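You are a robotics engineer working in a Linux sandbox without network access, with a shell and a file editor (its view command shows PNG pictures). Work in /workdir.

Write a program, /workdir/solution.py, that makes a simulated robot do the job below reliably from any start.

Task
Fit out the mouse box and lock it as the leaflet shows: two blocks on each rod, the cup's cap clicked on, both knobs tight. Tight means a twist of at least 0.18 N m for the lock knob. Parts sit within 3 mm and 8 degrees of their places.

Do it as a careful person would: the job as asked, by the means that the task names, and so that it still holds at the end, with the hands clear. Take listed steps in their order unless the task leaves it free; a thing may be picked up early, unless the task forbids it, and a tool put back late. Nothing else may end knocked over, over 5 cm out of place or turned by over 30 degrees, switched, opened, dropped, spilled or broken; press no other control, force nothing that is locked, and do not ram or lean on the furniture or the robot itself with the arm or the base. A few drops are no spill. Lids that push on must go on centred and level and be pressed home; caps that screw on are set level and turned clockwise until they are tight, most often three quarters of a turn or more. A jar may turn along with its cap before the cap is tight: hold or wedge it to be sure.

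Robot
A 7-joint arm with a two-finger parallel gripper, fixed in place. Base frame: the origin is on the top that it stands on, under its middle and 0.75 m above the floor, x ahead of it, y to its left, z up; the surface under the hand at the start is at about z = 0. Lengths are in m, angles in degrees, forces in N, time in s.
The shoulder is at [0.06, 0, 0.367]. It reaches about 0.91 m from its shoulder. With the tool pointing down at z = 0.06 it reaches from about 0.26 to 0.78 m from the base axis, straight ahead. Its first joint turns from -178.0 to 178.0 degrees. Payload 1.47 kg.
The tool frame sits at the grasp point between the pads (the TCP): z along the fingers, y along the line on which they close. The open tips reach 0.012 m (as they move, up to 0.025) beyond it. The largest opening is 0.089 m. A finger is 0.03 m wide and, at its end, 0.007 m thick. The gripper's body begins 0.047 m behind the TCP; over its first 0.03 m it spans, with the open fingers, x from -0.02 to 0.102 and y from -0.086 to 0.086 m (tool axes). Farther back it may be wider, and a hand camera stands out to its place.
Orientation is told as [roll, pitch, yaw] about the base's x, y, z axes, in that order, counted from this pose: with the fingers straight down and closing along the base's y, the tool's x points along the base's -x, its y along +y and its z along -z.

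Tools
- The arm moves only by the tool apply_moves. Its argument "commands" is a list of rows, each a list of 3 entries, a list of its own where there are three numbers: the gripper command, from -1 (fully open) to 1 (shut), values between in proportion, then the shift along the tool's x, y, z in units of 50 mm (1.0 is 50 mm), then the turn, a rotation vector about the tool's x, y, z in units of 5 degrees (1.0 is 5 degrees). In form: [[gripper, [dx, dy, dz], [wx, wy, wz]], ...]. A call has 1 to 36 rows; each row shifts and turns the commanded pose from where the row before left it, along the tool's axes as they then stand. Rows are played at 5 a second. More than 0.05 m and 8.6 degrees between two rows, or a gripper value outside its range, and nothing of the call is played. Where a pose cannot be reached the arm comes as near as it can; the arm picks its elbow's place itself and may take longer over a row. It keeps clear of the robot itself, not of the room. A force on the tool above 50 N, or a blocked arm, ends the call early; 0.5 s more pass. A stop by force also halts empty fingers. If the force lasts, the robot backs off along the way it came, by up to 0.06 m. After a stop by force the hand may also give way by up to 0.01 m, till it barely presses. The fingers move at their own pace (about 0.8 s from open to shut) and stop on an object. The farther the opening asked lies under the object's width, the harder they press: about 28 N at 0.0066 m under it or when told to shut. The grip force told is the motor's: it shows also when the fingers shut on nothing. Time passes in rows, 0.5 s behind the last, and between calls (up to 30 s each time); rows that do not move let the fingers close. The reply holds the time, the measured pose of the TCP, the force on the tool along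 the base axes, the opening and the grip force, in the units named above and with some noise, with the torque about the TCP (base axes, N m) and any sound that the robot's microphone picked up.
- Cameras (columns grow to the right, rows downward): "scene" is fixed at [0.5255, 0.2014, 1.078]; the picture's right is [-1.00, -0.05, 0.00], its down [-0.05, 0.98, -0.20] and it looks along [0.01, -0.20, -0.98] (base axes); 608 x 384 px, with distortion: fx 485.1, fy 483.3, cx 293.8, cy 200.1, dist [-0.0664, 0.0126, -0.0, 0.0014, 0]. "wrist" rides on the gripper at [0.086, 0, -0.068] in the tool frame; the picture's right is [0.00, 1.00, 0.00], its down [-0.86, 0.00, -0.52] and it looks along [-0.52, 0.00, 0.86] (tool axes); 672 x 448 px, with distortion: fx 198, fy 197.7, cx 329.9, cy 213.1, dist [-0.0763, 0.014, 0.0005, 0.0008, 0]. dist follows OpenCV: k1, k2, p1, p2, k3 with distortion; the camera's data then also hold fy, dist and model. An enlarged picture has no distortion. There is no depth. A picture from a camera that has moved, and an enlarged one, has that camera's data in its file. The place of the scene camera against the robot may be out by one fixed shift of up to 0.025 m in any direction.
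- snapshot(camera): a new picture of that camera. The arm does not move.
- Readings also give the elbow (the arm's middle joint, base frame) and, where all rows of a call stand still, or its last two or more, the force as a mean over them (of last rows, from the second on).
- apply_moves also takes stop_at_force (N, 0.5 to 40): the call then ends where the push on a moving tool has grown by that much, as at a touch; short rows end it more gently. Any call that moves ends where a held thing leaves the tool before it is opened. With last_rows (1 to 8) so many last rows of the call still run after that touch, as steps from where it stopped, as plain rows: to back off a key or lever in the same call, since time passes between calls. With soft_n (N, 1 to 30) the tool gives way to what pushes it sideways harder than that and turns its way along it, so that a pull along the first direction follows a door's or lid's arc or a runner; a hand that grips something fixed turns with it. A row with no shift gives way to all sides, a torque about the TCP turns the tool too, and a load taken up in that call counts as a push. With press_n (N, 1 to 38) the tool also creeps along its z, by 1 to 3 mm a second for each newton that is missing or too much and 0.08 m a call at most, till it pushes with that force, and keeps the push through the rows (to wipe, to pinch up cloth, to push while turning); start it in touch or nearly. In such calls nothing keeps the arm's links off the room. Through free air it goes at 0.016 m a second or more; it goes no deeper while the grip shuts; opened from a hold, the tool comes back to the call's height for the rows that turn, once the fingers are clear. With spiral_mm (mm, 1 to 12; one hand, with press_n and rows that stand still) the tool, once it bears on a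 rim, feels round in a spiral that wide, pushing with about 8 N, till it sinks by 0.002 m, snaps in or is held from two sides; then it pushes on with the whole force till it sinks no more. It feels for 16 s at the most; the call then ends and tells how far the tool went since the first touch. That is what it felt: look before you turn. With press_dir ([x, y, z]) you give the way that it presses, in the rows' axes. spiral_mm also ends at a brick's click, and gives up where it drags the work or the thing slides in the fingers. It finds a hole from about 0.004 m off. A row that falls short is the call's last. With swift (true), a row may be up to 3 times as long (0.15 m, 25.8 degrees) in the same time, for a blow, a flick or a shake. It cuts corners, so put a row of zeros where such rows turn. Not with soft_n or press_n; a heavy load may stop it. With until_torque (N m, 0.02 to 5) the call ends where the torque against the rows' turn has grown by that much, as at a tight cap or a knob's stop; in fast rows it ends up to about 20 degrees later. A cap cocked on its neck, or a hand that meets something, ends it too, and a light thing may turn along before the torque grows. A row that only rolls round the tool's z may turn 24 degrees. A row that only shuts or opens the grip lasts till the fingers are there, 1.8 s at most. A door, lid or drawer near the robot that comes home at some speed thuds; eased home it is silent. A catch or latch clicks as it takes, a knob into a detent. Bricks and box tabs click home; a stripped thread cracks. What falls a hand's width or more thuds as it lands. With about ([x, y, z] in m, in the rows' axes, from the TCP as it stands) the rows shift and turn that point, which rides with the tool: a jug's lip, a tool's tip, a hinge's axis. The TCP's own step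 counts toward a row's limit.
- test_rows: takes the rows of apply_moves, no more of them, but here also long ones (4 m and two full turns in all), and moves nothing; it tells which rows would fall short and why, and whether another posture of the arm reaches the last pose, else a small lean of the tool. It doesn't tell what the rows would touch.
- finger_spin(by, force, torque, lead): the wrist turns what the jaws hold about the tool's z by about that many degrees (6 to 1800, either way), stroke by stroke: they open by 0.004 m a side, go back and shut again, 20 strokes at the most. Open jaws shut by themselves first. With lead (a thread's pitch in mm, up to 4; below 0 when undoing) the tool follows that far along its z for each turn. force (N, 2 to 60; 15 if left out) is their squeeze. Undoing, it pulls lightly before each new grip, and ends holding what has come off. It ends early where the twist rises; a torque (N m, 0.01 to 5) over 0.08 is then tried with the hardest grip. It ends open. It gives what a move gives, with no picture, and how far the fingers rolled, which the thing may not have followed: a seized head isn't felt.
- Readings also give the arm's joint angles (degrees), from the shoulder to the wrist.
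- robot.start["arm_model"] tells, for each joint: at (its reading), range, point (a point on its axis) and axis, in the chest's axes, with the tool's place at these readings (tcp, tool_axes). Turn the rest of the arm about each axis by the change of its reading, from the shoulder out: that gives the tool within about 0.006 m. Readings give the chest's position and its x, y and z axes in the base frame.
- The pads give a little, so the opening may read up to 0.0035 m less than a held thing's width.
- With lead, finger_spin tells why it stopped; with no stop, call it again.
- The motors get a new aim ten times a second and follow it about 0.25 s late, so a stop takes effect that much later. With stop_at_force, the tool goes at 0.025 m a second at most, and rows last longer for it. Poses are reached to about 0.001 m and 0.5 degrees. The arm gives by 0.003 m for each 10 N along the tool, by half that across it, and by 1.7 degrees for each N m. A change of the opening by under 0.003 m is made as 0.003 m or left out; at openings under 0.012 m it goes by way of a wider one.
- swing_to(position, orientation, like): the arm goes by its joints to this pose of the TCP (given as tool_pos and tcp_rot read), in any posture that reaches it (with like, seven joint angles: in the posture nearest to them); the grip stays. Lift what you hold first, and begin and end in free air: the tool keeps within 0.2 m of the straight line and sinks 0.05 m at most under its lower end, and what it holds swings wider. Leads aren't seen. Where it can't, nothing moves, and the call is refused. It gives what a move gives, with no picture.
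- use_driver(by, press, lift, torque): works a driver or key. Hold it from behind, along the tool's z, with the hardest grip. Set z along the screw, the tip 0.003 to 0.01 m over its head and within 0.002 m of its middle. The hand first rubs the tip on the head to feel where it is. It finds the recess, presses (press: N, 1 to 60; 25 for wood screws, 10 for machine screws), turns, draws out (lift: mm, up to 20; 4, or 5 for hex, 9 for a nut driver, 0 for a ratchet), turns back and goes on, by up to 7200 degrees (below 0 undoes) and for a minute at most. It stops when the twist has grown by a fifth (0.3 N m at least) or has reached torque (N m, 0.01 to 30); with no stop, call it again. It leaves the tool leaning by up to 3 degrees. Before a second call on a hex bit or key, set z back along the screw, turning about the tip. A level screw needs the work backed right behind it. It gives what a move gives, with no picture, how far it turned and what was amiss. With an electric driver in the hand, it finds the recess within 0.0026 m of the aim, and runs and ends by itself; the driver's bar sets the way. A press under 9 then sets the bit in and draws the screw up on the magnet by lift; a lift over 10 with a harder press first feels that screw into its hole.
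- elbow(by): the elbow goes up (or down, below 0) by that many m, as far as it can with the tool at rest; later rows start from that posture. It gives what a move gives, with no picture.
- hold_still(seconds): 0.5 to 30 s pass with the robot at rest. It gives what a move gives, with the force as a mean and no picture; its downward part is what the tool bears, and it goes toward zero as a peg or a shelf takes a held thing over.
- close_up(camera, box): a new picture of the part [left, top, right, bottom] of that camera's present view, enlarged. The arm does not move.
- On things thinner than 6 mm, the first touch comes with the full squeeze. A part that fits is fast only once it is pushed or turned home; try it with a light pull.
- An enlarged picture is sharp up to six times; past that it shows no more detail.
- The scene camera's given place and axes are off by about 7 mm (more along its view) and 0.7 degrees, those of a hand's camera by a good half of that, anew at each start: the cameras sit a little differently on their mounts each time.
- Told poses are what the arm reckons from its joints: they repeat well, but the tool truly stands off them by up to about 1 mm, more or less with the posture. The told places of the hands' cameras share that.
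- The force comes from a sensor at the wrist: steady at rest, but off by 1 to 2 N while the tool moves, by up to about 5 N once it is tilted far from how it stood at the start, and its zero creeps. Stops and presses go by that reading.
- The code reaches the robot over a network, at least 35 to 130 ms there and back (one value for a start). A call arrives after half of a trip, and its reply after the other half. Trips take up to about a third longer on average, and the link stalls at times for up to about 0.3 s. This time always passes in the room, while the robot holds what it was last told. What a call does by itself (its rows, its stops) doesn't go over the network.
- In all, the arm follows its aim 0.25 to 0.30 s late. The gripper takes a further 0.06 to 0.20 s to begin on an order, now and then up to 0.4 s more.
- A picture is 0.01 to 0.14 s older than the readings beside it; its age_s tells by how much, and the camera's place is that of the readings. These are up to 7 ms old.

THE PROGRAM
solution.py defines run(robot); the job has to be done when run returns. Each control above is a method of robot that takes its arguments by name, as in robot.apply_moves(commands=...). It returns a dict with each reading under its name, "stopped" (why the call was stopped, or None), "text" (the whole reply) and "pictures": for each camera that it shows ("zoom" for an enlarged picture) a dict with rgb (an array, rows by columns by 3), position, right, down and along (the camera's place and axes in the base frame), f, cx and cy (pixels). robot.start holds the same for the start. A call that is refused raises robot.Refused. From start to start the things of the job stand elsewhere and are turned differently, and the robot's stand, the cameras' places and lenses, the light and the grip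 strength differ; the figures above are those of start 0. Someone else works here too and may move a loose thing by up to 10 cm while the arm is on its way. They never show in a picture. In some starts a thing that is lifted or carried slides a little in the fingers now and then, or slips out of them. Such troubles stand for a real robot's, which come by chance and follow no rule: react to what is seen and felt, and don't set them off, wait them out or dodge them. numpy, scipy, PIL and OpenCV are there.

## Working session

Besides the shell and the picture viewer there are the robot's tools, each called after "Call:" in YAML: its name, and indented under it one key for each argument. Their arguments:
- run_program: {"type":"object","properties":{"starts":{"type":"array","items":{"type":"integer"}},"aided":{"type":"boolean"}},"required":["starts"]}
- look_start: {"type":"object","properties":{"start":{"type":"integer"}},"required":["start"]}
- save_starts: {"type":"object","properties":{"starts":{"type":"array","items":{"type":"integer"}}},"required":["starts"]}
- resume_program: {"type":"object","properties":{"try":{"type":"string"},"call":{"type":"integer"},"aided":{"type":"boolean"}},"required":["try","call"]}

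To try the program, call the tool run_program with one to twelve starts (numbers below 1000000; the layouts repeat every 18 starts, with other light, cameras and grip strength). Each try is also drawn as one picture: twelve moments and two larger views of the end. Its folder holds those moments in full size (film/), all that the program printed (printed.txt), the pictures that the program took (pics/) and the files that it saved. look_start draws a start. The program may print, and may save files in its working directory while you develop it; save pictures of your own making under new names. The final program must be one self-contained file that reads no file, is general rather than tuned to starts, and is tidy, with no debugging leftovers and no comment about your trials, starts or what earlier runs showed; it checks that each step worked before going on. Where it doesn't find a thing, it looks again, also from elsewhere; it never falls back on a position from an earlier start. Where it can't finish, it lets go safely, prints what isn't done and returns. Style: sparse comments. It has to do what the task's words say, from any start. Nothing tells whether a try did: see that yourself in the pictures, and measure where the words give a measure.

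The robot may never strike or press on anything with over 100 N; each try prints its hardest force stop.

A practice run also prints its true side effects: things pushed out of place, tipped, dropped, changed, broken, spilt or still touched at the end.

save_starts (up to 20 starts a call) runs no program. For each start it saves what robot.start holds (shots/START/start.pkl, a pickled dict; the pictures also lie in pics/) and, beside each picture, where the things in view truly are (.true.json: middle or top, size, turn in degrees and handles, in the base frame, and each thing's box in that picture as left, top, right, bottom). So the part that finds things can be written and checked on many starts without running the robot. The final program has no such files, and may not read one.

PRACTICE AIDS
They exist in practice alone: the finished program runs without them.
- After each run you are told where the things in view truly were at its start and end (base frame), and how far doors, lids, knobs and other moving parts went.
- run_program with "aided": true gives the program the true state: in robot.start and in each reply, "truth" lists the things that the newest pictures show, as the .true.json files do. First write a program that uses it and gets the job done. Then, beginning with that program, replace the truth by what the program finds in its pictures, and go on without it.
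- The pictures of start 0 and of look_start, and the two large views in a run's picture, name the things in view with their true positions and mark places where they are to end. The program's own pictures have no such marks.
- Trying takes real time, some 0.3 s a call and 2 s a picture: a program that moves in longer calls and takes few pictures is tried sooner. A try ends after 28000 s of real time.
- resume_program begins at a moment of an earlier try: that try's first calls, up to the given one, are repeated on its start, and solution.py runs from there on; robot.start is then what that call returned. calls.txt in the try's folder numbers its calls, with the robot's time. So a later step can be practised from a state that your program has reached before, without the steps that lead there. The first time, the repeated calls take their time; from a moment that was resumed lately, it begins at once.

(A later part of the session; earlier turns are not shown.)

Call:
run_program:
  starts: [2,3,4,5,6,8,9,10,11,12,13,14]
  aided: true

```text
start 2: the program ran to its end; ended at 270 s after 251 calls; force stops 0; side effects: spray tipped; spray was pushed out of place; jug was pushed out of place; picture: runs/011_start2/film.png
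truly, at the start (base frame, m): baffle middle [0.397, 0.419, 0.03], turned -135.0 degrees; bait rod middle [0.382, 0.085, 0.029], turned -135.0 degrees; bait block middle [0.326, 0.134, 0.013], turned 113.0 degrees; bait block middle [0.247, 0.141, 0.013], turned 81.0 degrees; baffle middle [0.31, 0.331, 0.03], turned -135.0 degrees; bait rod middle [0.343, 0.046, 0.029], turned -135.0 degrees; bait block middle [0.307, 0.074, 0.013], turned -157.0 degrees; bait block middle [0.273, 0.246, 0.013], turned 71.0 degrees; lure cup middle [0.304, 0.397, 0.018], turned -175.0 degrees; box lid middle [0.674, 0.463, 0.017], turned -48.0 degrees; lock knob middle [0.241, 0.021, 0.014], turned -91.0 degrees; lock knob middle [0.206, 0.062, 0.014], turned -3.0 degrees; vented cap middle [0.177, 0.184, 0.01], turned -135.0 degrees; mouse box middle [0.46, 0.269, 0.051], turned -135.0 degrees; mouse box kit board middle [0.428, 0.301, 0.01], turned -135.0 degrees; leaflet middle [0.456, -0.067, 0.133], turned -135.0 degrees
truly, at the end (base frame, m): baffle middle [0.497, 0.323, 0.056], turned -135.0 degrees; bait block middle [0.527, 0.293, 0.051], turned 142.0 degrees; bait block middle [0.247, 0.141, 0.013], turned 81.0 degrees; baffle middle [0.406, 0.232, 0.056], turned -135.0 degrees; bait block middle [0.527, 0.295, 0.067], turned -158.0 degrees; bait block middle [0.434, 0.202, 0.051], turned 73.0 degrees; lure cup middle [0.484, 0.244, 0.044], turned -174.0 degrees; box lid middle [0.632, 0.387, 0.062], turned -88.0 degrees; lock knob middle [0.545, 0.354, 0.099], turned -42.0 degrees; lock knob middle [0.206, 0.062, 0.014], turned -3.0 degrees; vented cap middle [0.177, 0.184, 0.01], turned -135.0 degrees; old toothbrush middle [0.156, -0.099, 0.008], turned -131.0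 degrees; leaflet middle [0.456, -0.067, 0.133], turned -135.0 degrees; mouse box middle [0.46, 0.269, 0.051], turned -135.0 degrees; mouse box kit board middle [0.428, 0.301, 0.01], turned -135.0 degrees; spray bottle middle [-0.07, -0.263, 0.027], turned -63.0 degrees
truly, parts that move: blue cold water paddle turns from 0 (shut) to 20 (open) degrees: -0 at the start, -0 to -0 on the way, -0 at the end; red hot water paddle turns from 0 (shut) to 20 (open) degrees: -0 at the start, -0 to -0 on the way, -0 at the end
grip 0.039 -> [0.5439, 0.3533, 0.1213] [0.0, 0.2, -134.8] F [-0.2, 0.6, -0.2] T [-0.09, -0.04, 0.01] gap 0.0391 0.0 t 257.9  ['mean force: [-0.2, 0.6, -0.01]', 'stops so far: 1']
go [0.5439 0.3534 0.15  ] -> [0.5443, 0.3526, 0.1499] [0.0, 0.2, -134.8] F [0.0, 0.2, -0.2] T [-0.04, -0.01, 0.01] gap 0.0391 0.1 t 258.7  ['stops so far: 1']
PLACED lock knob [([0.121, -0.0, 0.099], 0)]
go [0.5439 0.3534 0.17  ] -> [0.5439, 0.353, 0.17] [0.0, 0.2, -134.8] F [-0.1, 0.6, -0.2] T [-0.09, -0.02, 0.0] gap 0.0391 0.0 t 259.6  ['stops so far: 1']
go [0.206 0.062 0.17 ] -> [0.2059, 0.0633, 0.1702] [-0.5, 0.4, -115.2] F [-0.3, 0.5, -0.1] T [-0.08, -0.05, 0.02] gap 0.0391 0.1 t 262.4  ['stops so far: 1']
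go [0.206  0.062  0.0908] -> [0.207, 0.0633, 0.1668] [-0.5, 0.1, -115.3] F [-0.1, 0.2, -0.4] T [-0.03, -0.03, 0.01] gap 0.0391 0.0 t 263.2  ['out of reach, approached as far as the arm can: row 1 (row 1: joint 2, 4 at its end (1 is at the shoulder); short by 0.037 m and 0.0 degrees)', 'stops so far: 1']
go [0.206  0.062  0.0358] -> [0.2078, 0.0638, 0.1636] [-0.6, 0.1, -115.3] F [-0.2, 0.4, -0.2] T [-0.06, -0.04, 0.01] gap 0.0391 0.1 t 264.0  ['out of reach, approached as far as the arm can: row 1 (row 1: joint 2, 4 at its end (1 is at the shoulder); short by 0.04 m and 0.0 degrees)', 'stops so far: 1']
grip 0 -> [0.2078, 0.0638, 0.1635] [-0.6, 0.1, -115.3] F [-0.2, 0.6, -0.3] T [-0.1, -0.04, 0.0] gap 0.0 20.6 t 265.2  ['mean force: [-0.2, 0.46, -0.25]', 'stops so far: 1']
HAND gripped lock knob [ -2.7   0.7 149.5] tilt 0 yaw -3.0 gap 0.0 20.6
LOST lock knob -> [0.2078, 0.0638, 0.1636] [-0.6, 0.1, -115.3] F [-0.1, 0.5, -0.2] T [-0.07, -0.02, 0.01] gap 0.0 20.0 t 266.8  ['mean force: [-0.24, 0.47, -0.23]', 'stops so far: 1']
go [0.2078 0.0638 0.2   ] -> [0.2086, 0.0639, 0.1998] [-0.4, 0.1, -115.2] F [0.2, 0.3, -0.3] T [-0.05, 0.01, 0.01] gap 0.0 20.3 t 267.6  ['stops so far: 1']
go [0.147 0.003 0.16 ] -> [0.1949, 0.0497, 0.1914] [-0.7, -0.1, -119.5] F [-0.2, 0.6, -0.5] T [-0.09, -0.03, 0.01] gap 0.0 20.2 t 268.5  ['out of reach, approached as far as the arm can: row 1 (row 1: joint 2, 4 at its end (1 is at the shoulder); short by 0.011 m and 2.0 degrees)', 'stops so far: 1']
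AT [-0.32307709  0.03297383  0.2       ]
LOST lock knob {(0.121, -0.0, 0.099, 0, -87.0), (-0.326, 0.033, 0.014, 0, -48.0)}
grip 0.089 -> [0.1951, 0.0497, 0.1914] [-0.7, -0.1, -119.9] F [-0.1, 0.2, -0.6] T [-0.04, -0.03, 0.01] gap 0.0888 0.1 t 270.2  ['mean force: [-0.08, 0.4, -0.47]', 'stops so far: 1']

start 3: the program ran to its end; ended at 293 s after 263 calls; force stops 0; side effects: none; picture: runs/011_start3/film.png
truly, at the start (base frame, m): baffle middle [0.433, 0.454, 0.03], turned -135.0 degrees; bait block middle [0.267, 0.27, 0.013], turned -78.0 degrees; bait block middle [0.329, 0.234, 0.013], turned 51.0 degrees; baffle middle [0.345, 0.366, 0.03], turned -135.0 degrees; bait block middle [0.347, 0.158, 0.013], turned -73.0 degrees; bait block middle [0.233, 0.314, 0.013], turned -62.0 degrees; lure cup middle [0.272, 0.361, 0.018], turned -27.0 degrees; box lid middle [0.65, 0.509, 0.017], turned -45.0 degrees; lock knob middle [0.304, 0.052, 0.014], turned -17.0 degrees; lock knob middle [0.253, 0.14, 0.014], turned 91.0 degrees; vented cap middle [0.212, 0.219, 0.01], turned -135.0 degrees; leaflet middle [0.491, -0.032, 0.133], turned -135.0 degrees; mouse box middle [0.495, 0.304, 0.051], turned -135.0 degrees; blue cold water paddle middle [0.776, 0.14, 0.2], turned to -0.0 degrees (shut 0.0, open 20.0); mouse box kit board middle [0.463, 0.336, 0.01], turned -135.0 degrees
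truly, at the end (base frame, m): bait block middle [0.316, 0.3, 0.013], turned 52.0 degrees; box lid middle [0.495, 0.303, 0.093], turned -135.0 degrees; lock knob middle [0.58, 0.389, 0.099], turned -105.0 degrees; lock knob middle [0.41, 0.219, 0.099], turned 1.0 degrees; mouse box middle [0.495, 0.304, 0.051], turned -135.0 degrees; mouse box kit board middle [0.463, 0.336, 0.01], turned -135.0 degrees; leaflet middle [0.491, -0.032, 0.133], turned -135.0 degrees; blue cold water paddle middle [0.776, 0.14, 0.2], turned to -0.0 degrees (shut 0.0, open 20.0); old toothbrush middle [0.191, -0.064, 0.008], turned -131.0 degrees; red hot water paddle middle [0.851, 0.21, 0.2], turned to -0.0 degrees (shut 0.0, open 20.0)
truly, parts that move: blue cold water paddle turns from 0 (shut) to 20 (open) degrees: -0 at the start, -0 to -0 on the way, -0 at the end; red hot water paddle turns from 0 (shut) to 20 (open) degrees: -0 at the start, -0 to -0 on the way, -0 at the end
26, 0.1399, 0.1709] [0.4, 0.1, -45.0] F [-0.6, -0.2, 0.6] T [0.02, -0.1, 0.01] gap 0.0393 0.1 t 276.3  
go [0.253  0.14   0.0908] -> [0.2532, 0.1399, 0.0919] [-0.1, 0.3, -45.1] F [-0.9, 0.2, 0.7] T [-0.03, -0.14, 0.01] gap 0.0393 0.0 t 277.3  
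go [0.253  0.14   0.0358] -> [0.2532, 0.1396, 0.037] [0.1, 0.3, -45.1] F [-0.3, 0.0, 0.3] T [-0.01, -0.05, 0.01] gap 0.0393 0.2 t 280.2  
grip 0 -> [0.2532, 0.1396, 0.0369] [0.1, 0.3, -45.1] F [-0.2, 0.1, 0.4] T [-0.02, -0.03, 0.01] gap 0.0281 27.7 t 281.4  ['mean force: [-0.32, 0.07, 0.45]']
HAND gripped lock knob [ 0.3  0.1 22.9] tilt 0 yaw 91.0 gap 0.0281 27.7
go [0.253  0.14   0.0658] -> [0.2531, 0.1401, 0.067] [0.1, 0.3, -45.1] F [-0.1, 0.2, 0.2] T [-0.03, -0.02, 0.01] gap 0.0281 28.1 t 282.8  
go [0.253  0.14   0.1358] -> [0.2532, 0.1395, 0.1377] [0.2, 0.3, -45.2] F [-0.4, 0.1, 0.1] T [-0.02, -0.05, 0.0] gap 0.0281 27.8 t 283.8  
HAND lifted lock knob [ 0.4  0.1 23.7] tilt 0 yaw 91.0 gap 0.0281 27.8
go [0.4102 0.2191 0.1403] -> [0.4101, 0.2189, 0.1414] [-0.3, -0.1, -134.8] F [-0.5, 0.2, 0.4] T [-0.04, -0.06, 0.01] gap 0.0281 27.6 t 286.9  
go [0.4102 0.2191 0.1403] -> [0.4105, 0.2188, 0.1413] [-0.3, 0.0, -135.2] F [-0.6, 0.3, 0.4] T [-0.05, -0.09, 0.01] gap 0.0281 28.0 t 287.7  ['mean force: [-0.55, 0.28, 0.33]']
HAND above lock knob [-0.2 -0.4 23.3] tilt 1 yaw 1.0 gap 0.0281 28.0
go [0.4102 0.2191 0.1323] -> [0.4108, 0.2189, 0.1341] [-0.3, -0.1, -135.2] F [-0.7, -0.3, 0.6] T [0.03, -0.1, 0.01] gap 0.0281 28.0 t 288.6  
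go [0.4102 0.2191 0.1153] -> [0.4104, 0.2189, 0.1226] [-0.3, 0.0, -135.2] F [-0.3, 0.1, 0.9] T [0.0, -0.06, 0.0] gap 0.0281 27.8 t 290.3 stopped in row 6: the force on the tool changed by as much as was asked; the commanded pose now lies on the row's line, as far along as the tool got ["stopped in row 6: the force on the tool changed by as much as was asked; the commanded pose now lies on the row's line, as far along as the tool got"]
SHORT lock knob 1.3 0
HAND down lock knob [-0.2 -0.2 23.6] tilt 0 yaw 1.0 gap 0.0281 27.8
grip 0.039 -> [0.4104, 0.2188, 0.1225] [-0.3, 0.0, -135.2] F [-0.4, 0.0, 0.4] T [0.0, -0.06, 0.0] gap 0.0388 0.1 t 291.4  ['mean force: [-0.43, 0.01, 0.45]']
go [0.4104 0.2189 0.15  ] -> [0.4105, 0.2183, 0.1502] [-0.2, 0.0, -135.2] F [-0.7, 0.2, 0.2] T [-0.04, -0.1, 0.01] gap 0.0388 0.1 t 292.2  
PLACED lock knob [([-0.12, 0.0, 0.099], 0)]
go [0.4104 0.2189 0.17  ] -> [0.4103, 0.219, 0.1701] [-0.3, 0.0, -135.2] F [-0.3, 0.3, 0.6] T [-0.05, -0.03, 0.0] gap 0.0388 0.1 t 293.1

start 4: the program ran to its end; ended at 334 s after 267 calls; force stops 0; side effects: none; picture: runs/011_start4/film.png
truly, at the start (base frame, m): baffle middle [0.433, 0.454, 0.03], turned -135.0 degrees; bait rod middle [0.417, 0.12, 0.029], turned -135.0 degrees; bait block middle [0.316, 0.193, 0.013], turned -140.0 degrees; bait block middle [0.414, 0.497, 0.013], turned -159.0 degrees; baffle middle [0.345, 0.366, 0.03], turned -135.0 degrees; bait rod middle [0.378, 0.081, 0.029], turned -135.0 degrees; bait block middle [0.35, 0.152, 0.013], turned 137.0 degrees; bait block middle [0.368, 0.438, 0.013], turned 107.0 degrees; lure cup middle [0.25, 0.313, 0.018], turned -135.0 degrees; box lid middle [0.65, 0.509, 0.017], turned -45.0 degrees; lock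 knob middle [0.286, 0.045, 0.014], turned 78.0 degrees; lock knob middle [0.239, 0.122, 0.014], turned -135.0 degrees; vented cap middle [0.212, 0.219, 0.01], turned -135.0 degrees; mouse box kit board middle [0.463, 0.336, 0.01], turned -135.0 degrees; mouse box middle [0.495, 0.304, 0.051], turned -135.0 degrees
truly, at the end (base frame, m): bait block middle [0.468, 0.531, 0.013], turned -167.0 degrees; baffle middle [0.441, 0.266, 0.056], turned -135.0 degrees; bait rod middle [0.47, 0.237, 0.055], turned -134.0 degrees; bait block middle [0.47, 0.236, 0.051], turned 102.0 degrees; box lid middle [0.619, 0.421, 0.082], turned -139.0 degrees; lock knob middle [0.588, 0.392, 0.11], turned -27.0 degrees; lock knob middle [0.41, 0.219, 0.099], turned -165.0 degrees; vented cap middle [0.52, 0.279, 0.055], turned -135.0 degrees; mouse box middle [0.495, 0.304, 0.051], turned -135.0 degrees; mouse box kit board middle [0.463, 0.336, 0.01], turned -135.0 degrees; leaflet middle [0.491, -0.032, 0.133], turned -135.0 degrees; blue cold water paddle middle [0.776, 0.14, 0.2], turned to -0.0 degrees (shut 0.0, open 20.0); old toothbrush middle [0.191, -0.064, 0.008], turned -131.0 degrees; red hot water paddle middle [0.851, 0.21, 0.2], turned to -0.0 degrees (shut 0.0, open 20.0)
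truly, parts that move: blue cold water paddle turns from 0 (shut) to 20 (open) degrees: -0 at the start, -0 to -0 on the way, -0 at the end; red hot water paddle turns from 0 (shut) to 20 (open) degrees: -0 at the start, -0 to -0 on the way, -0 at the end
4, 0.1, -0.6] T [-0.01, 0.05, 0.01] gap 0.0269 27.7 t 306.5  
go [0.239  0.122  0.1358] -> [0.2395, 0.1209, 0.1367] [0.2, -0.2, -104.9] F [0.0, 0.1, -0.3] T [-0.01, 0.0, 0.01] gap 0.0269 27.9 t 307.5  
HAND lifted lock knob [ 1.3  0.1 22.7] tilt 0 yaw -135.0 gap 0.0269 27.9
go [0.4102 0.2191 0.1403] -> [0.4108, 0.2182, 0.1404] [0.4, 0.0, -134.8] F [0.3, -0.4, -0.8] T [0.05, 0.04, 0.0] gap 0.0269 27.7 t 309.4  
go [0.4102 0.2191 0.1403] -> [0.4105, 0.2181, 0.1407] [0.4, 0.0, -134.7] F [0.1, -0.2, -0.7] T [0.04, 0.01, 0.01] gap 0.0269 27.9 t 310.1  ['mean force: [0.33, -0.04, -0.63]']
HAND above lock knob [ 1.7  0.3 22.7] tilt 0 yaw -165.0 gap 0.0269 27.9
go [0.409  0.2179 0.1323] -> [0.4096, 0.2177, 0.1329] [0.5, 0.0, -134.7] F [0.7, 0.1, -0.6] T [-0.01, 0.1, 0.01] gap 0.0269 27.7 t 311.0  
go [0.409  0.2179 0.1153] -> [0.4094, 0.2187, 0.1268] [0.4, 0.2, -134.7] F [-0.4, 0.0, 0.3] T [0.01, -0.05, 0.01] gap 0.0269 27.5 t 312.6 stopped in row 5: the force on the tool changed by as much as was asked; the commanded pose now lies on the row's line, as far along as the tool got ["stopped in row 5: the force on the tool changed by as much as was asked; the commanded pose now lies on the row's line, as far along as the tool got"]
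SHORT lock knob 5.5 0
SPIRAL -> [0.4087, 0.2181, 0.1223] [-0.2, 1.2, -135.0] F [1.1, 1.0, 5.6] T [-0.08, -0.03, 0.03] gap 0.0269 27.8 t 330.1  ['mean force: [-0.38, 0.81, 7.23]', 'the tool went since the first touch: [-0.0008, -0.0004, -0.0001]']
go [0.4087 0.2181 0.1153] -> [0.4088, 0.2176, 0.1223] [-0.3, 1.4, -135.0] F [1.7, 2.5, -0.3] T [0.01, -0.02, 0.02] gap 0.0269 27.7 t 331.2 stopped in row 3: the force on the tool changed by as much as was asked; the commanded pose now lies on the row's line, as far along as the tool got ["stopped in row 3: the force on the tool changed by as much as was asked; the commanded pose now lies on the row's line, as far along as the tool got"]
SHORT2 lock knob 1.0
HAND down lock knob [ 1.3 -0.  22.3] tilt 0 yaw -165.0 gap 0.0269 27.7
grip 0.039 -> [0.4074, 0.217, 0.122] [-0.2, 0.9, -135.0] F [0.4, 0.1, -0.5] T [-0.02, 0.05, 0.02] gap 0.0391 0.1 t 332.5  ['mean force: [0.79, 0.71, -0.49]']
go [0.4088 0.2176 0.15  ] -> [0.4079, 0.2169, 0.1502] [-0.2, 1.0, -134.9] F [0.2, 0.1, -0.5] T [-0.02, 0.01, 0.01] gap 0.0391 0.1 t 333.3  
PLACED lock knob [([-0.12, 0.0, 0.099], 0)]
go [0.4088 0.2176 0.17  ] -> [0.4083, 0.2166, 0.1702] [-0.2, 1.0, -135.0] F [0.6, 0.1, 0.0] T [0.0, 0.05, 0.01] gap 0.0391 0.1 t 334.2

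start 5: the program ran to its end; ended at 273 s after 245 calls; force stops 0; side effects: none; picture: runs/011_start5/film.png
truly, at the start (base frame, m): baffle middle [0.433, 0.454, 0.03], turned -135.0 degrees; bait rod middle [0.417, 0.12, 0.029], turned -135.0 degrees; bait block middle [0.378, 0.186, 0.013], turned -9.0 degrees; bait block middle [0.234, 0.296, 0.013], turned 177.0 degrees; baffle middle [0.345, 0.366, 0.03], turned -135.0 degrees; bait rod middle [0.378, 0.081, 0.029], turned -135.0 degrees; bait block middle [0.327, 0.122, 0.013], turned -135.0 degrees; bait block middle [0.298, 0.17, 0.013], turned -77.0 degrees; lure cup middle [0.269, 0.254, 0.018], turned -115.0 degrees; box lid middle [0.678, 0.477, 0.017], turned -44.0 degrees; lock knob middle [0.269, 0.038, 0.014], turned -95.0 degrees; lock knob middle [0.239, 0.122, 0.014], turned -135.0 degrees; vented cap middle [0.222, 0.191, 0.01], turned -58.0 degrees; mouse box middle [0.495, 0.304, 0.051], turned -135.0 degrees; mouse box kit board middle [0.463, 0.336, 0.01], turned -135.0 degrees; leaflet middle [0.491, -0.032, 0.133], turned -135.0 degrees
truly, at the end (base frame, m): baffle middle [0.434, 0.454, 0.03], turned -135.0 degrees; bait block middle [0.379, 0.186, 0.013], turned -8.0 degrees; baffle middle [0.347, 0.367, 0.03], turned -135.0 degrees; bait rod middle [0.397, 0.165, 0.008], turned -5.0 degrees; bait block middle [0.646, 0.428, 0.051], turned -135.0 degrees; box lid middle [0.529, 0.34, 0.105], turned -135.0 degrees; lock knob middle [0.561, 0.292, 0.109], turned -98.0 degrees; lock knob middle [0.41, 0.219, 0.014], turned -165.0 degrees; mouse box kit board middle [0.463, 0.336, 0.01], turned -135.0 degrees; leaflet middle [0.491, -0.032, 0.133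], turned -135.0 degrees; mouse box middle [0.58, 0.403, 0.051], turned -134.0 degrees; blue cold water paddle middle [0.776, 0.14, 0.2], turned to -0.0 degrees (shut 0.0, open 20.0); old toothbrush middle [0.191, -0.064, 0.008], turned -131.0 degrees; red hot water paddle middle [0.851, 0.21, 0.2], turned to -0.0 degrees (shut 0.0, open 20.0)
truly, parts that move: blue cold water paddle turns from 0 (shut) to 20 (open) degrees: -0 at the start, -0 to -0 on the way, -0 at the end; red hot water paddle turns from 0 (shut) to 20 (open) degrees: -0 at the start, -0 to -0 on the way, -0 at the end; spray bottle trigger turns from 0 (shut) to 20 (open) degrees: -0 at the start, -0 to -0 on the way, -0 at the end

LOST lock knob {(0.002, -0.008, 0.13, 12, -173.0), (0.088, -0.008, 0.176, 13, -173.0)}
grip 0.089 -> [0.5191, 0.3262, 0.1589] [-0.3, 0.0, -135.1] F [-0.1, -0.1, -0.2] T [0.01, 0.01, 0.01] gap 0.0887 0.0 t 254.8  ['mean force: [0.02, -0.19, -0.59]']
go [0.239 0.122 0.17 ] -> [0.2387, 0.1219, 0.1703] [-0.2, 0.2, -105.0] F [-0.1, -0.2, -0.3] T [0.03, 0.01, 0.0] gap 0.0389 0.1 t 257.0  
go [0.239  0.122  0.0908] -> [0.2386, 0.1227, 0.0915] [-0.4, 0.0, -105.1] F [0.2, -0.4, 0.0] T [0.06, 0.04, 0.01] gap 0.0389 0.0 t 258.7  
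go [0.239  0.122  0.0358] -> [0.239, 0.122, 0.0365] [-0.4, -0.1, -105.1] F [0.1, -0.4, -0.3] T [0.05, 0.04, 0.01] gap 0.0389 0.1 t 261.6  
grip 0 -> [0.2389, 0.1221, 0.0366] [-0.4, -0.1, -105.1] F [0.1, -0.2, -0.1] T [0.01, 0.03, 0.01] gap 0.0273 21.8 t 263.0  ['mean force: [0.1, -0.25, -0.16]']
HAND gripped lock knob [-0.   0.3 22.6] tilt 1 yaw -135.0 gap 0.0273 21.8
go [0.239  0.122  0.0658] -> [0.2381, 0.1221, 0.067] [-0.4, 0.0, -105.1] F [-0.1, -0.3, -0.6] T [0.04, 0.01, 0.0] gap 0.0273 22.4 t 264.3  
go [0.239  0.122  0.1358] -> [0.2387, 0.1221, 0.1369] [-0.3, 0.0, -105.1] F [0.1, -0.1, -0.3] T [0.01, 0.03, 0.0] gap 0.0273 21.8 t 265.2  
HAND lifted lock knob [-0.3 -0.5 22.9] tilt 1 yaw -135.0 gap 0.0273 21.8
go [0.4102 0.2191 0.1403] -> [0.4105, 0.2198, 0.1405] [-0.2, -0.1, -134.8] F [0.2, -0.4, -0.7] T [0.05, 0.04, 0.0] gap 0.0273 22.6 t 266.9  
go [0.4102 0.2191 0.1403] -> [0.4105, 0.2197, 0.1403] [-0.2, -0.1, -134.8] F [0.1, -0.3, -0.3] T [0.04, 0.02, 0.0] gap 0.0273 22.3 t 267.7  ['mean force: [0.07, -0.34, -0.25]']
HAND above lock knob [-0.1 -0.5 22.3] tilt 1 yaw -165.0 gap 0.0273 22.3
go [0.4102 0.2191 0.1323] -> [0.4099, 0.2195, 0.1332] [-0.2, 0.0, -134.8] F [-0.3, -0.2, -0.4] T [0.03, -0.02, 0.01] gap 0.0273 21.7 t 268.7  
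go [0.4102 0.2191 0.1153] -> [0.41, 0.219, 0.1162] [-0.3, -0.1, -134.8] F [-0.1, -0.3, -0.3] T [0.03, 0.01, 0.01] gap 0.0273 21.9 t 270.5  
SHORT lock knob -5.1 0
HAND down lock knob [ 0.   0.1 23.2] tilt 1 yaw -165.0 gap 0.0273 21.9
grip 0.039 -> [0.41, 0.219, 0.1163] [-0.3, -0.1, -134.8] F [-0.2, -0.3, -0.1] T [0.04, -0.01, 0.01] gap 0.0397 0.0 t 271.8  ['mean force: [-0.06, -0.31, -0.16]']
go [0.4102 0.2191 0.15  ] -> [0.4095, 0.2192, 0.1511] [-0.3, 0.0, -134.8] F [0.1, -0.1, -0.1] T [0.0, 0.03, 0.0] gap 0.0397 0.1 t 272.6  
PLACED lock knob [([-0.12, 0.0, 0.014], 0)]
go [0.4102 0.2191 0.17  ] -> [0.4098, 0.2199, 0.1707] [-0.2, 0.0, -134.8] F [0.1, -0.3, -0.4] T [0.04, 0.02, 0.0] gap 0.0397 0.1 t 273.4

start 6: the program ran to its end; ended at 299 s after 265 calls; force stops 0; side effects: none; picture: runs/011_start6/film.png
truly, at the start (base frame, m): baffle middle [0.627, 0.015, 0.03], turned 180.0 degrees; bait rod middle [0.38, -0.21, 0.029], turned 180.0 degrees; bait block middle [0.38, -0.145, 0.013], turned 180.0 degrees; bait block middle [0.703, 0.024, 0.013], turned 13.0 degrees; baffle middle [0.503, 0.015, 0.03], turned 180.0 degrees; bait rod middle [0.325, -0.21, 0.029], turned 180.0 degrees; bait block middle [0.333, 0.069, 0.013], turned 19.0 degrees; bait block middle [0.318, -0.083, 0.013], turned 180.0 degrees; lure cup middle [0.544, 0.063, 0.018], turned 37.0 degrees; box lid middle [0.82, -0.1, 0.017], turned -90.0 degrees; lock knob middle [0.266, -0.169, 0.014], turned 124.0 degrees; lock knob middle [0.255, -0.083, 0.014], turned 180.0 degrees; vented cap middle [0.305, 0.005, 0.01], turned 180.0 degrees
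truly, at the end (base frame, m): baffle middle [0.63, -0.123, 0.056], turned 180.0 degrees; bait block middle [0.379, -0.145, 0.013], turned 180.0 degrees; bait block middle [0.501, -0.166, 0.051], turned 13.0 degrees; baffle middle [0.5, -0.123, 0.056], turned 180.0 degrees; bait rod middle [0.5, -0.165, 0.055], turned -179.0 degrees; bait block middle [0.63, -0.165, 0.051], turned 21.0 degrees; bait block middle [0.5, -0.165, 0.067], turned -180.0 degrees; box lid middle [0.84, -0.041, 0.017], turned -89.0 degrees; lock knob middle [0.685, -0.135, 0.099], turned 31.0 degrees; lock knob middle [0.445, -0.135, 0.099], turned 150.0 degrees; vented cap middle [0.565, -0.171, 0.056], turned 180.0 degrees; mouse box middle [0.565, -0.135, 0.051], turned 180.0 degrees; mouse box kit board middle [0.565, -0.09, 0.01], turned 180.0 degrees; leaflet middle [0.325, -0.37, 0.133], turned 180.0 degrees; blue cold water paddle middle [0.648, -0.45, 0.2], turned to -0.0 degrees (shut 0.0, open 20.0); old toothbrush middle [0.09, -0.18, 0.008], turned -176.0 degrees
truly, parts that move: blue cold water paddle turns from 0 (shut) to 20 (open) degrees: -0 at the start, -0 to -0 on the way, -0 at the end; red hot water paddle turns from 0 (shut) to 20 (open) degrees: -0 at the start, -0 to -0 on the way, -0 at the end
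50.1] F [0.1, 0.5, 0.3] T [-0.06, 0.02, 0.0] gap 0.0392 0.2 t 283.9  
go [ 0.255  -0.083   0.0908] -> [0.2547, -0.0831, 0.0918] [-0.2, -0.2, -150.1] F [0.5, 0.3, 0.4] T [-0.05, 0.06, 0.01] gap 0.0392 0.1 t 284.8  
go [ 0.255  -0.083   0.0358] -> [0.2547, -0.0829, 0.0361] [-0.1, 0.0, -150.1] F [0.4, 0.0, 0.1] T [0.0, 0.06, 0.01] gap 0.0392 0.0 t 287.7  
grip 0 -> [0.2546, -0.0828, 0.036] [-0.1, 0.0, -150.1] F [0.4, 0.1, 0.0] T [-0.01, 0.05, 0.01] gap 0.0269 27.7 t 288.9  ['mean force: [0.38, 0.1, 0.1]']
HAND gripped lock knob [ 0.2  0.4 22. ] tilt 0 yaw 180.0 gap 0.0269 27.7
go [ 0.255  -0.083   0.0658] -> [0.2547, -0.0831, 0.0669] [-0.1, 0.0, -150.1] F [0.2, 0.1, -0.1] T [-0.02, 0.02, 0.0] gap 0.0269 27.5 t 290.1  
go [ 0.255  -0.083   0.1358] -> [0.2551, -0.0834, 0.1365] [-0.1, 0.0, -150.1] F [0.5, 0.0, 0.0] T [0.0, 0.05, -0.01] gap 0.0269 28.1 t 291.2  
HAND lifted lock knob [-0.4  0.5 22.5] tilt 0 yaw 180.0 gap 0.0269 28.1
go [ 0.445  -0.135   0.1403] -> [0.445, -0.1357, 0.1404] [0.0, -0.1, -180.0] F [0.3, 0.1, 0.0] T [-0.01, 0.04, 0.01] gap 0.0269 27.0 t 293.0  
go [ 0.445  -0.135   0.1403] -> [0.4448, -0.1356, 0.1406] [0.0, -0.1, -179.9] F [0.2, 0.2, 0.0] T [-0.03, 0.03, 0.01] gap 0.0269 28.2 t 293.8  ['mean force: [0.28, 0.08, 0.09]']
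HAND above lock knob [ 0.2 -0.6 22.6] tilt 0 yaw 150.0 gap 0.0269 28.2
go [ 0.445  -0.135   0.1323] -> [0.4454, -0.1356, 0.1327] [0.0, -0.1, -179.9] F [0.4, 0.3, 0.0] T [-0.05, 0.05, 0.0] gap 0.0269 28.0 t 294.6  
go [ 0.445  -0.135   0.1153] -> [0.4449, -0.1353, 0.1217] [0.0, -0.1, -179.9] F [0.3, 0.2, 0.6] T [-0.03, 0.03, 0.01] gap 0.0269 28.4 t 296.4 stopped in row 6: the force on the tool changed by as much as was asked; the commanded pose now lies on the row's line, as far along as the tool got ["stopped in row 6: the force on the tool changed by as much as was asked; the commanded pose now lies on the row's line, as far along as the tool got"]
SHORT lock knob 0.4 0
HAND down lock knob [ 0.1 -0.3 22.7] tilt 0 yaw 150.0 gap 0.0269 28.4
grip 0.039 -> [0.4449, -0.1353, 0.1217] [0.0, -0.1, -179.9] F [0.4, 0.0, 0.2] T [-0.01, 0.04, 0.0] gap 0.0392 0.0 t 297.6  ['mean force: [0.36, 0.07, 0.21]']
go [ 0.4449 -0.1353  0.15  ] -> [0.4446, -0.1351, 0.1502] [0.0, -0.1, -179.9] F [0.0, 0.3, 0.1] T [-0.05, -0.01, -0.01] gap 0.0392 0.0 t 298.4  
PLACED lock knob [([-0.12, 0.0, 0.099], 0)]
go [ 0.4449 -0.1353  0.17  ] -> [0.4449, -0.1345, 0.1701] [0.0, -0.1, -179.9] F [0.3, 0.2, 0.1] T [-0.03, 0.04, 0.0] gap 0.0392 0.2 t 299.3

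start 8: the program ran to its end; ended at 317 s after 273 calls; force stops 0; side effects: none; picture: runs/011_start8/film.png
truly, at the start (base frame, m): baffle middle [0.433, 0.454, 0.03], turned -135.0 degrees; bait rod middle [0.417, 0.12, 0.029], turned -135.0 degrees; bait block middle [0.208, 0.286, 0.013], turned 117.0 degrees; bait block middle [0.349, 0.186, 0.013], turned -21.0 degrees; baffle middle [0.345, 0.366, 0.03], turned -135.0 degrees; bait rod middle [0.378, 0.081, 0.029], turned -135.0 degrees; bait block middle [0.327, 0.122, 0.013], turned -135.0 degrees; bait block middle [0.269, 0.204, 0.013], turned -17.0 degrees; lure cup middle [0.26, 0.311, 0.018], turned -29.0 degrees; box lid middle [0.65, 0.509, 0.017], turned -45.0 degrees; lock knob middle [0.308, 0.069, 0.014], turned -102.0 degrees; lock knob middle [0.26, 0.109, 0.014], turned 122.0 degrees; vented cap middle [0.212, 0.219, 0.01], turned -135.0 degrees; leaflet middle [0.491, -0.032, 0.133], turned -135.0 degrees; grey and yellow cloth middle [0.704, -0.105, 0.011], its own corners [[0.694, 0.0, 0.003], [0.664, 0.039, 0.006], [0.762, -0.015, 0.003], [0.663, -0.019, 0.008]], 32% lying open; blue cold water paddle middle [0.776, 0.14, 0.2], turned to -0.0 degrees (shut 0.0, open 20.0)
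truly, at the end (base frame, m): box lid middle [0.496, 0.304, 0.093], turned -135.0 degrees; lock knob middle [0.58, 0.389, 0.099], turned 166.0 degrees; lock knob middle [0.41, 0.219, 0.099], turned 32.0 degrees; mouse box middle [0.495, 0.304, 0.051], turned -135.0 degrees; mouse box kit board middle [0.463, 0.336, 0.01], turned -135.0 degrees; leaflet middle [0.491, -0.032, 0.133], turned -135.0 degrees; blue cold water paddle middle [0.776, 0.14, 0.2], turned to -0.0 degrees (shut 0.0, open 20.0); old toothbrush middle [0.191, -0.064, 0.008], turned -131.0 degrees; red hot water paddle middle [0.851, 0.21, 0.2], turned to -0.0 degrees (shut 0.0, open 20.0)
truly, parts that move: blue cold water paddle turns from 0 (shut) to 20 (open) degrees: -0 at the start, -0 to -0 on the way, -0 at the end; red hot water paddle turns from 0 (shut) to 20 (open) degrees: -0 at the start, -0 to -0 on the way, -0 at the end
0, -0.3, -45.0] F [-0.2, 0.6, -0.2] T [-0.08, -0.02, -0.01] gap 0.0393 0.2 t 300.2  
go [0.26   0.109  0.0908] -> [0.2586, 0.1093, 0.0906] [-0.3, -0.3, -45.1] F [0.0, 0.3, -0.1] T [-0.04, -0.01, -0.01] gap 0.0393 0.0 t 301.2  
go [0.26   0.109  0.0358] -> [0.258, 0.1095, 0.0356] [-0.2, -0.3, -45.1] F [0.0, 0.2, -0.1] T [-0.03, 0.0, 0.0] gap 0.0393 0.0 t 304.1  
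grip 0 -> [0.258, 0.1094, 0.0357] [-0.2, -0.3, -45.1] F [0.0, 0.4, -0.1] T [-0.05, -0.01, -0.01] gap 0.0281 27.8 t 305.4  ['mean force: [-0.01, 0.29, -0.07]']
HAND gripped lock knob [-1.6 -0.2 21.7] tilt 0 yaw 122.0 gap 0.0281 27.8
go [0.26   0.109  0.0658] -> [0.258, 0.1096, 0.0657] [-0.2, -0.3, -45.1] F [-0.4, 0.4, -0.3] T [-0.05, -0.08, -0.01] gap 0.0281 28.2 t 306.7  
go [0.26   0.109  0.1358] -> [0.2584, 0.1096, 0.1366] [-0.1, -0.2, -45.2] F [-0.2, 0.7, -0.3] T [-0.12, -0.03, -0.01] gap 0.0281 27.6 t 307.7  
HAND lifted lock knob [-2.2  0.  22.6] tilt 0 yaw 122.0 gap 0.0281 27.6
go [0.4102 0.2191 0.1403] -> [0.4095, 0.2197, 0.141] [0.2, 0.1, -135.0] F [-0.1, 0.7, 0.1] T [-0.1, -0.03, 0.0] gap 0.0281 27.9 t 310.7  
go [0.4102 0.2191 0.1403] -> [0.4092, 0.2196, 0.1411] [0.2, 0.1, -134.9] F [-0.2, 0.7, -0.3] T [-0.1, -0.03, -0.01] gap 0.0281 28.1 t 311.5  ['mean force: [-0.21, 0.6, -0.19]']
HAND above lock knob [-2.7 -0.5 22.1] tilt 1 yaw 32.0 gap 0.0281 28.1
go [0.4121 0.221  0.1323] -> [0.4109, 0.2212, 0.1327] [0.2, 0.1, -134.9] F [-0.1, 0.4, -0.1] T [-0.06, -0.02, -0.01] gap 0.0281 27.9 t 312.3  
go [0.4121 0.221  0.1153] -> [0.4119, 0.2207, 0.1219] [0.3, 0.0, -135.0] F [0.7, -2.3, 0.9] T [-0.08, -0.04, 0.0] gap 0.0281 27.4 t 314.0 stopped in row 6: the force on the tool changed by as much as was asked; the commanded pose now lies on the row's line, as far along as the tool got ["stopped in row 6: the force on the tool changed by as much as was asked; the commanded pose now lies on the row's line, as far along as the tool got"]
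SHORT lock knob 0.6 0
HAND down lock knob [-2.5 -0.3 22.9] tilt 0 yaw 32.0 gap 0.0281 27.4
grip 0.039 -> [0.4107, 0.2213, 0.1217] [0.3, 0.0, -135.0] F [-0.1, 0.5, -0.2] T [-0.07, -0.02, 0.0] gap 0.0389 0.0 t 315.0  ['mean force: [0.09, -0.19, 0.05]']
go [0.4119 0.2207 0.15  ] -> [0.4109, 0.2217, 0.1504] [0.3, 0.1, -135.0] F [-0.5, 0.1, -0.2] T [-0.01, -0.06, -0.02] gap 0.0389 0.1 t 315.8  
PLACED lock knob [([-0.12, 0.0, 0.099], 0)]
go [0.4119 0.2207 0.17  ] -> [0.4107, 0.2208, 0.1698] [0.3, 0.1, -135.0] F [-0.4, 0.0, -0.1] T [0.0, -0.05, -0.01] gap 0.0389 0.0 t 316.7

start 9: the program ran to its end; ended at 296 s after 260 calls; force stops 0; side effects: none; picture: runs/011_start9/film.png
truly, at the start (base frame, m): baffle middle [0.433, 0.454, 0.03], turned -135.0 degrees; bait rod middle [0.417, 0.12, 0.029], turned -135.0 degrees; bait block middle [0.387, 0.159, 0.013], turned -127.0 degrees; bait block middle [0.223, 0.31, 0.013], turned 39.0 degrees; baffle middle [0.345, 0.366, 0.03], turned -135.0 degrees; bait block middle [0.322, 0.132, 0.013], turned -168.0 degrees; bait block middle [0.284, 0.166, 0.013], turned -135.0 degrees; lure cup middle [0.284, 0.245, 0.018], turned 138.0 degrees; box lid middle [0.662, 0.546, 0.017], turned -50.0 degrees; lock knob middle [0.281, 0.042, 0.014], turned -37.0 degrees; lock knob middle [0.239, 0.122, 0.014], turned -135.0 degrees; vented cap middle [0.212, 0.219, 0.01], turned -135.0 degrees; leaflet middle [0.491, -0.032, 0.133], turned -135.0 degrees; blue cold water paddle middle [0.776, 0.14, 0.2], turned to -0.0 degrees (shut 0.0, open 20.0); spray bottle trigger middle [0.087, -0.168, 0.225], turned to -0.0 degrees (shut 0.0, open 20.0); old toothbrush middle [0.191, -0.064, 0.008], turned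 -131.0 degrees
truly, at the end (base frame, m): box lid middle [0.496, 0.304, 0.093], turned -135.0 degrees; lock knob middle [0.281, 0.042, 0.014], turned -37.0 degrees; lock knob middle [0.41, 0.219, 0.099], turned -165.0 degrees; mouse box middle [0.495, 0.304, 0.051], turned -135.0 degrees; mouse box kit board middle [0.463, 0.336, 0.01], turned -135.0 degrees; leaflet middle [0.491, -0.032, 0.133], turned -135.0 degrees; blue cold water paddle middle [0.776, 0.14, 0.2], turned to -0.0 degrees (shut 0.0, open 20.0); old toothbrush middle [0.191, -0.064, 0.008], turned -131.0 degrees; red hot water paddle middle [0.851, 0.21, 0.2], turned to -0.0 degrees (shut 0.0, open 20.0)
truly, parts that move: blue cold water paddle turns from 0 (shut) to 20 (open) degrees: -0 at the start, -0 to -0 on the way, -0 at the end; spray bottle trigger turns from 0 (shut) to 20 (open) degrees: -0 at the start, -0 to -0 on the way, -0 at the end; red hot water paddle turns from 0 (shut) to 20 (open) degrees: -0 at the start, -0 to -0 on the way, -0 at the end
0.2393, 0.1224, 0.1689] [0.3, -0.7, -105.0] F [0.3, 0.1, 0.4] T [-0.01, 0.04, 0.01] gap 0.0389 0.1 t 280.4  
go [0.239  0.122  0.0908] -> [0.2401, 0.1207, 0.09] [0.1, -0.5, -105.2] F [0.2, 0.1, 0.5] T [-0.03, 0.02, 0.02] gap 0.0389 0.0 t 281.4  
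go [0.239  0.122  0.0358] -> [0.2397, 0.1203, 0.0349] [0.2, -0.3, -105.2] F [0.1, 0.4, 0.5] T [-0.05, 0.0, 0.01] gap 0.0389 0.1 t 284.4  
grip 0 -> [0.2398, 0.1201, 0.0348] [0.2, -0.3, -105.2] F [0.3, 0.3, 0.4] T [-0.04, 0.02, 0.02] gap 0.0271 26.1 t 285.8  ['mean force: [0.16, 0.25, 0.54]']
HAND gripped lock knob [ 1.  -0.1 20.8] tilt 1 yaw -135.0 gap 0.0271 26.1
go [0.239  0.122  0.0658] -> [0.2396, 0.1206, 0.0652] [0.2, -0.3, -105.2] F [0.3, 0.2, 0.1] T [-0.03, 0.02, 0.01] gap 0.0271 26.6 t 287.1  
go [0.239  0.122  0.1358] -> [0.2397, 0.1211, 0.1348] [0.2, -0.3, -105.2] F [0.3, 0.4, 0.2] T [-0.05, 0.03, 0.02] gap 0.0271 27.1 t 288.1  
HAND lifted lock knob [ 1.1 -0.  20.8] tilt 1 yaw -135.0 gap 0.0271 27.1
go [0.4102 0.2191 0.1403] -> [0.4116, 0.2184, 0.1384] [0.3, -0.2, -135.0] F [0.2, 0.3, 0.1] T [-0.04, 0.01, 0.01] gap 0.0271 26.8 t 289.9  
go [0.4102 0.2191 0.1403] -> [0.4111, 0.2182, 0.1385] [0.3, -0.1, -134.9] F [0.0, 0.2, 0.2] T [-0.03, -0.01, 0.01] gap 0.0271 26.4 t 290.7  ['mean force: [0.05, 0.16, 0.22]']
HAND above lock knob [ 1.2 -0.  20.5] tilt 2 yaw -165.0 gap 0.0271 26.4
go [0.4093 0.2182 0.1323] -> [0.4105, 0.2172, 0.1313] [0.3, -0.1, -134.9] F [0.2, 0.2, 0.7] T [-0.04, 0.01, 0.0] gap 0.0271 27.1 t 291.6  
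go [0.4093 0.2182 0.1153] -> [0.4094, 0.2183, 0.1247] [0.2, -0.1, -134.9] F [-1.2, 1.1, 0.5] T [0.03, 0.04, 0.01] gap 0.0269 26.9 t 293.2 stopped in row 5: the force on the tool changed by as much as was asked; the commanded pose now lies on the row's line, as far along as the tool got ["stopped in row 5: the force on the tool changed by as much as was asked; the commanded pose now lies on the row's line, as far along as the tool got"]
SHORT lock knob 3.4 0
HAND down lock knob [ 1.7  0.6 20.7] tilt 0 yaw -165.0 gap 0.0269 26.9
grip 0.039 -> [0.4097, 0.217, 0.1247] [0.2, -0.1, -134.9] F [0.2, 0.2, 0.3] T [-0.03, 0.03, 0.02] gap 0.0391 0.1 t 294.5  ['mean force: [-0.18, 0.78, 0.23]']
go [0.4094 0.2183 0.15  ] -> [0.4107, 0.2176, 0.151] [0.2, 0.0, -134.9] F [0.1, 0.3, 0.5] T [-0.04, 0.0, 0.01] gap 0.0391 0.0 t 295.3  
PLACED lock knob [([-0.12, 0.0, 0.099], 0)]
go [0.4094 0.2183 0.17  ] -> [0.4102, 0.2177, 0.17] [0.2, -0.1, -134.9] F [0.3, 0.2, 0.2] T [-0.03, 0.04, 0.01] gap 0.0391 0.0 t 296.2

start 10: the program ran to its end; ended at 305 s after 270 calls; force stops 0; side effects: none; picture: runs/011_start10/film.png
truly, at the start (base frame, m): baffle middle [0.433, 0.454, 0.03], turned -135.0 degrees; bait block middle [0.368, 0.435, 0.013], turned -148.0 degrees; bait block middle [0.267, 0.363, 0.013], turned 92.0 degrees; baffle middle [0.345, 0.366, 0.03], turned -135.0 degrees; bait rod middle [0.378, 0.081, 0.029], turned -135.0 degrees; bait block middle [0.293, 0.158, 0.013], turned -171.0 degrees; bait block middle [0.245, 0.307, 0.013], turned -83.0 degrees; lure cup middle [0.285, 0.248, 0.018], turned 144.0 degrees; box lid middle [0.67, 0.537, 0.017], turned -40.0 degrees; lock knob middle [0.273, 0.066, 0.014], turned -58.0 degrees; lock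 knob middle [0.239, 0.122, 0.014], turned -135.0 degrees; vented cap middle [0.237, 0.2, 0.01], turned 5.0 degrees
truly, at the end (base frame, m): box lid middle [0.496, 0.304, 0.093], turned -135.0 degrees; lock knob middle [0.58, 0.389, 0.099], turned -138.0 degrees; lock knob middle [0.41, 0.219, 0.099], turned -165.0 degrees; mouse box middle [0.495, 0.304, 0.051], turned -135.0 degrees; mouse box kit board middle [0.463, 0.336, 0.01], turned -135.0 degrees; leaflet middle [0.491, -0.032, 0.133], turned -135.0 degrees; blue cold water paddle middle [0.776, 0.14, 0.2], turned to -0.0 degrees (shut 0.0, open 20.0); old toothbrush middle [0.191, -0.064, 0.008], turned -131.0 degrees; red hot water paddle middle [0.852, 0.21, 0.2], turned to -0.0 degrees (shut 0.0, open 20.0)
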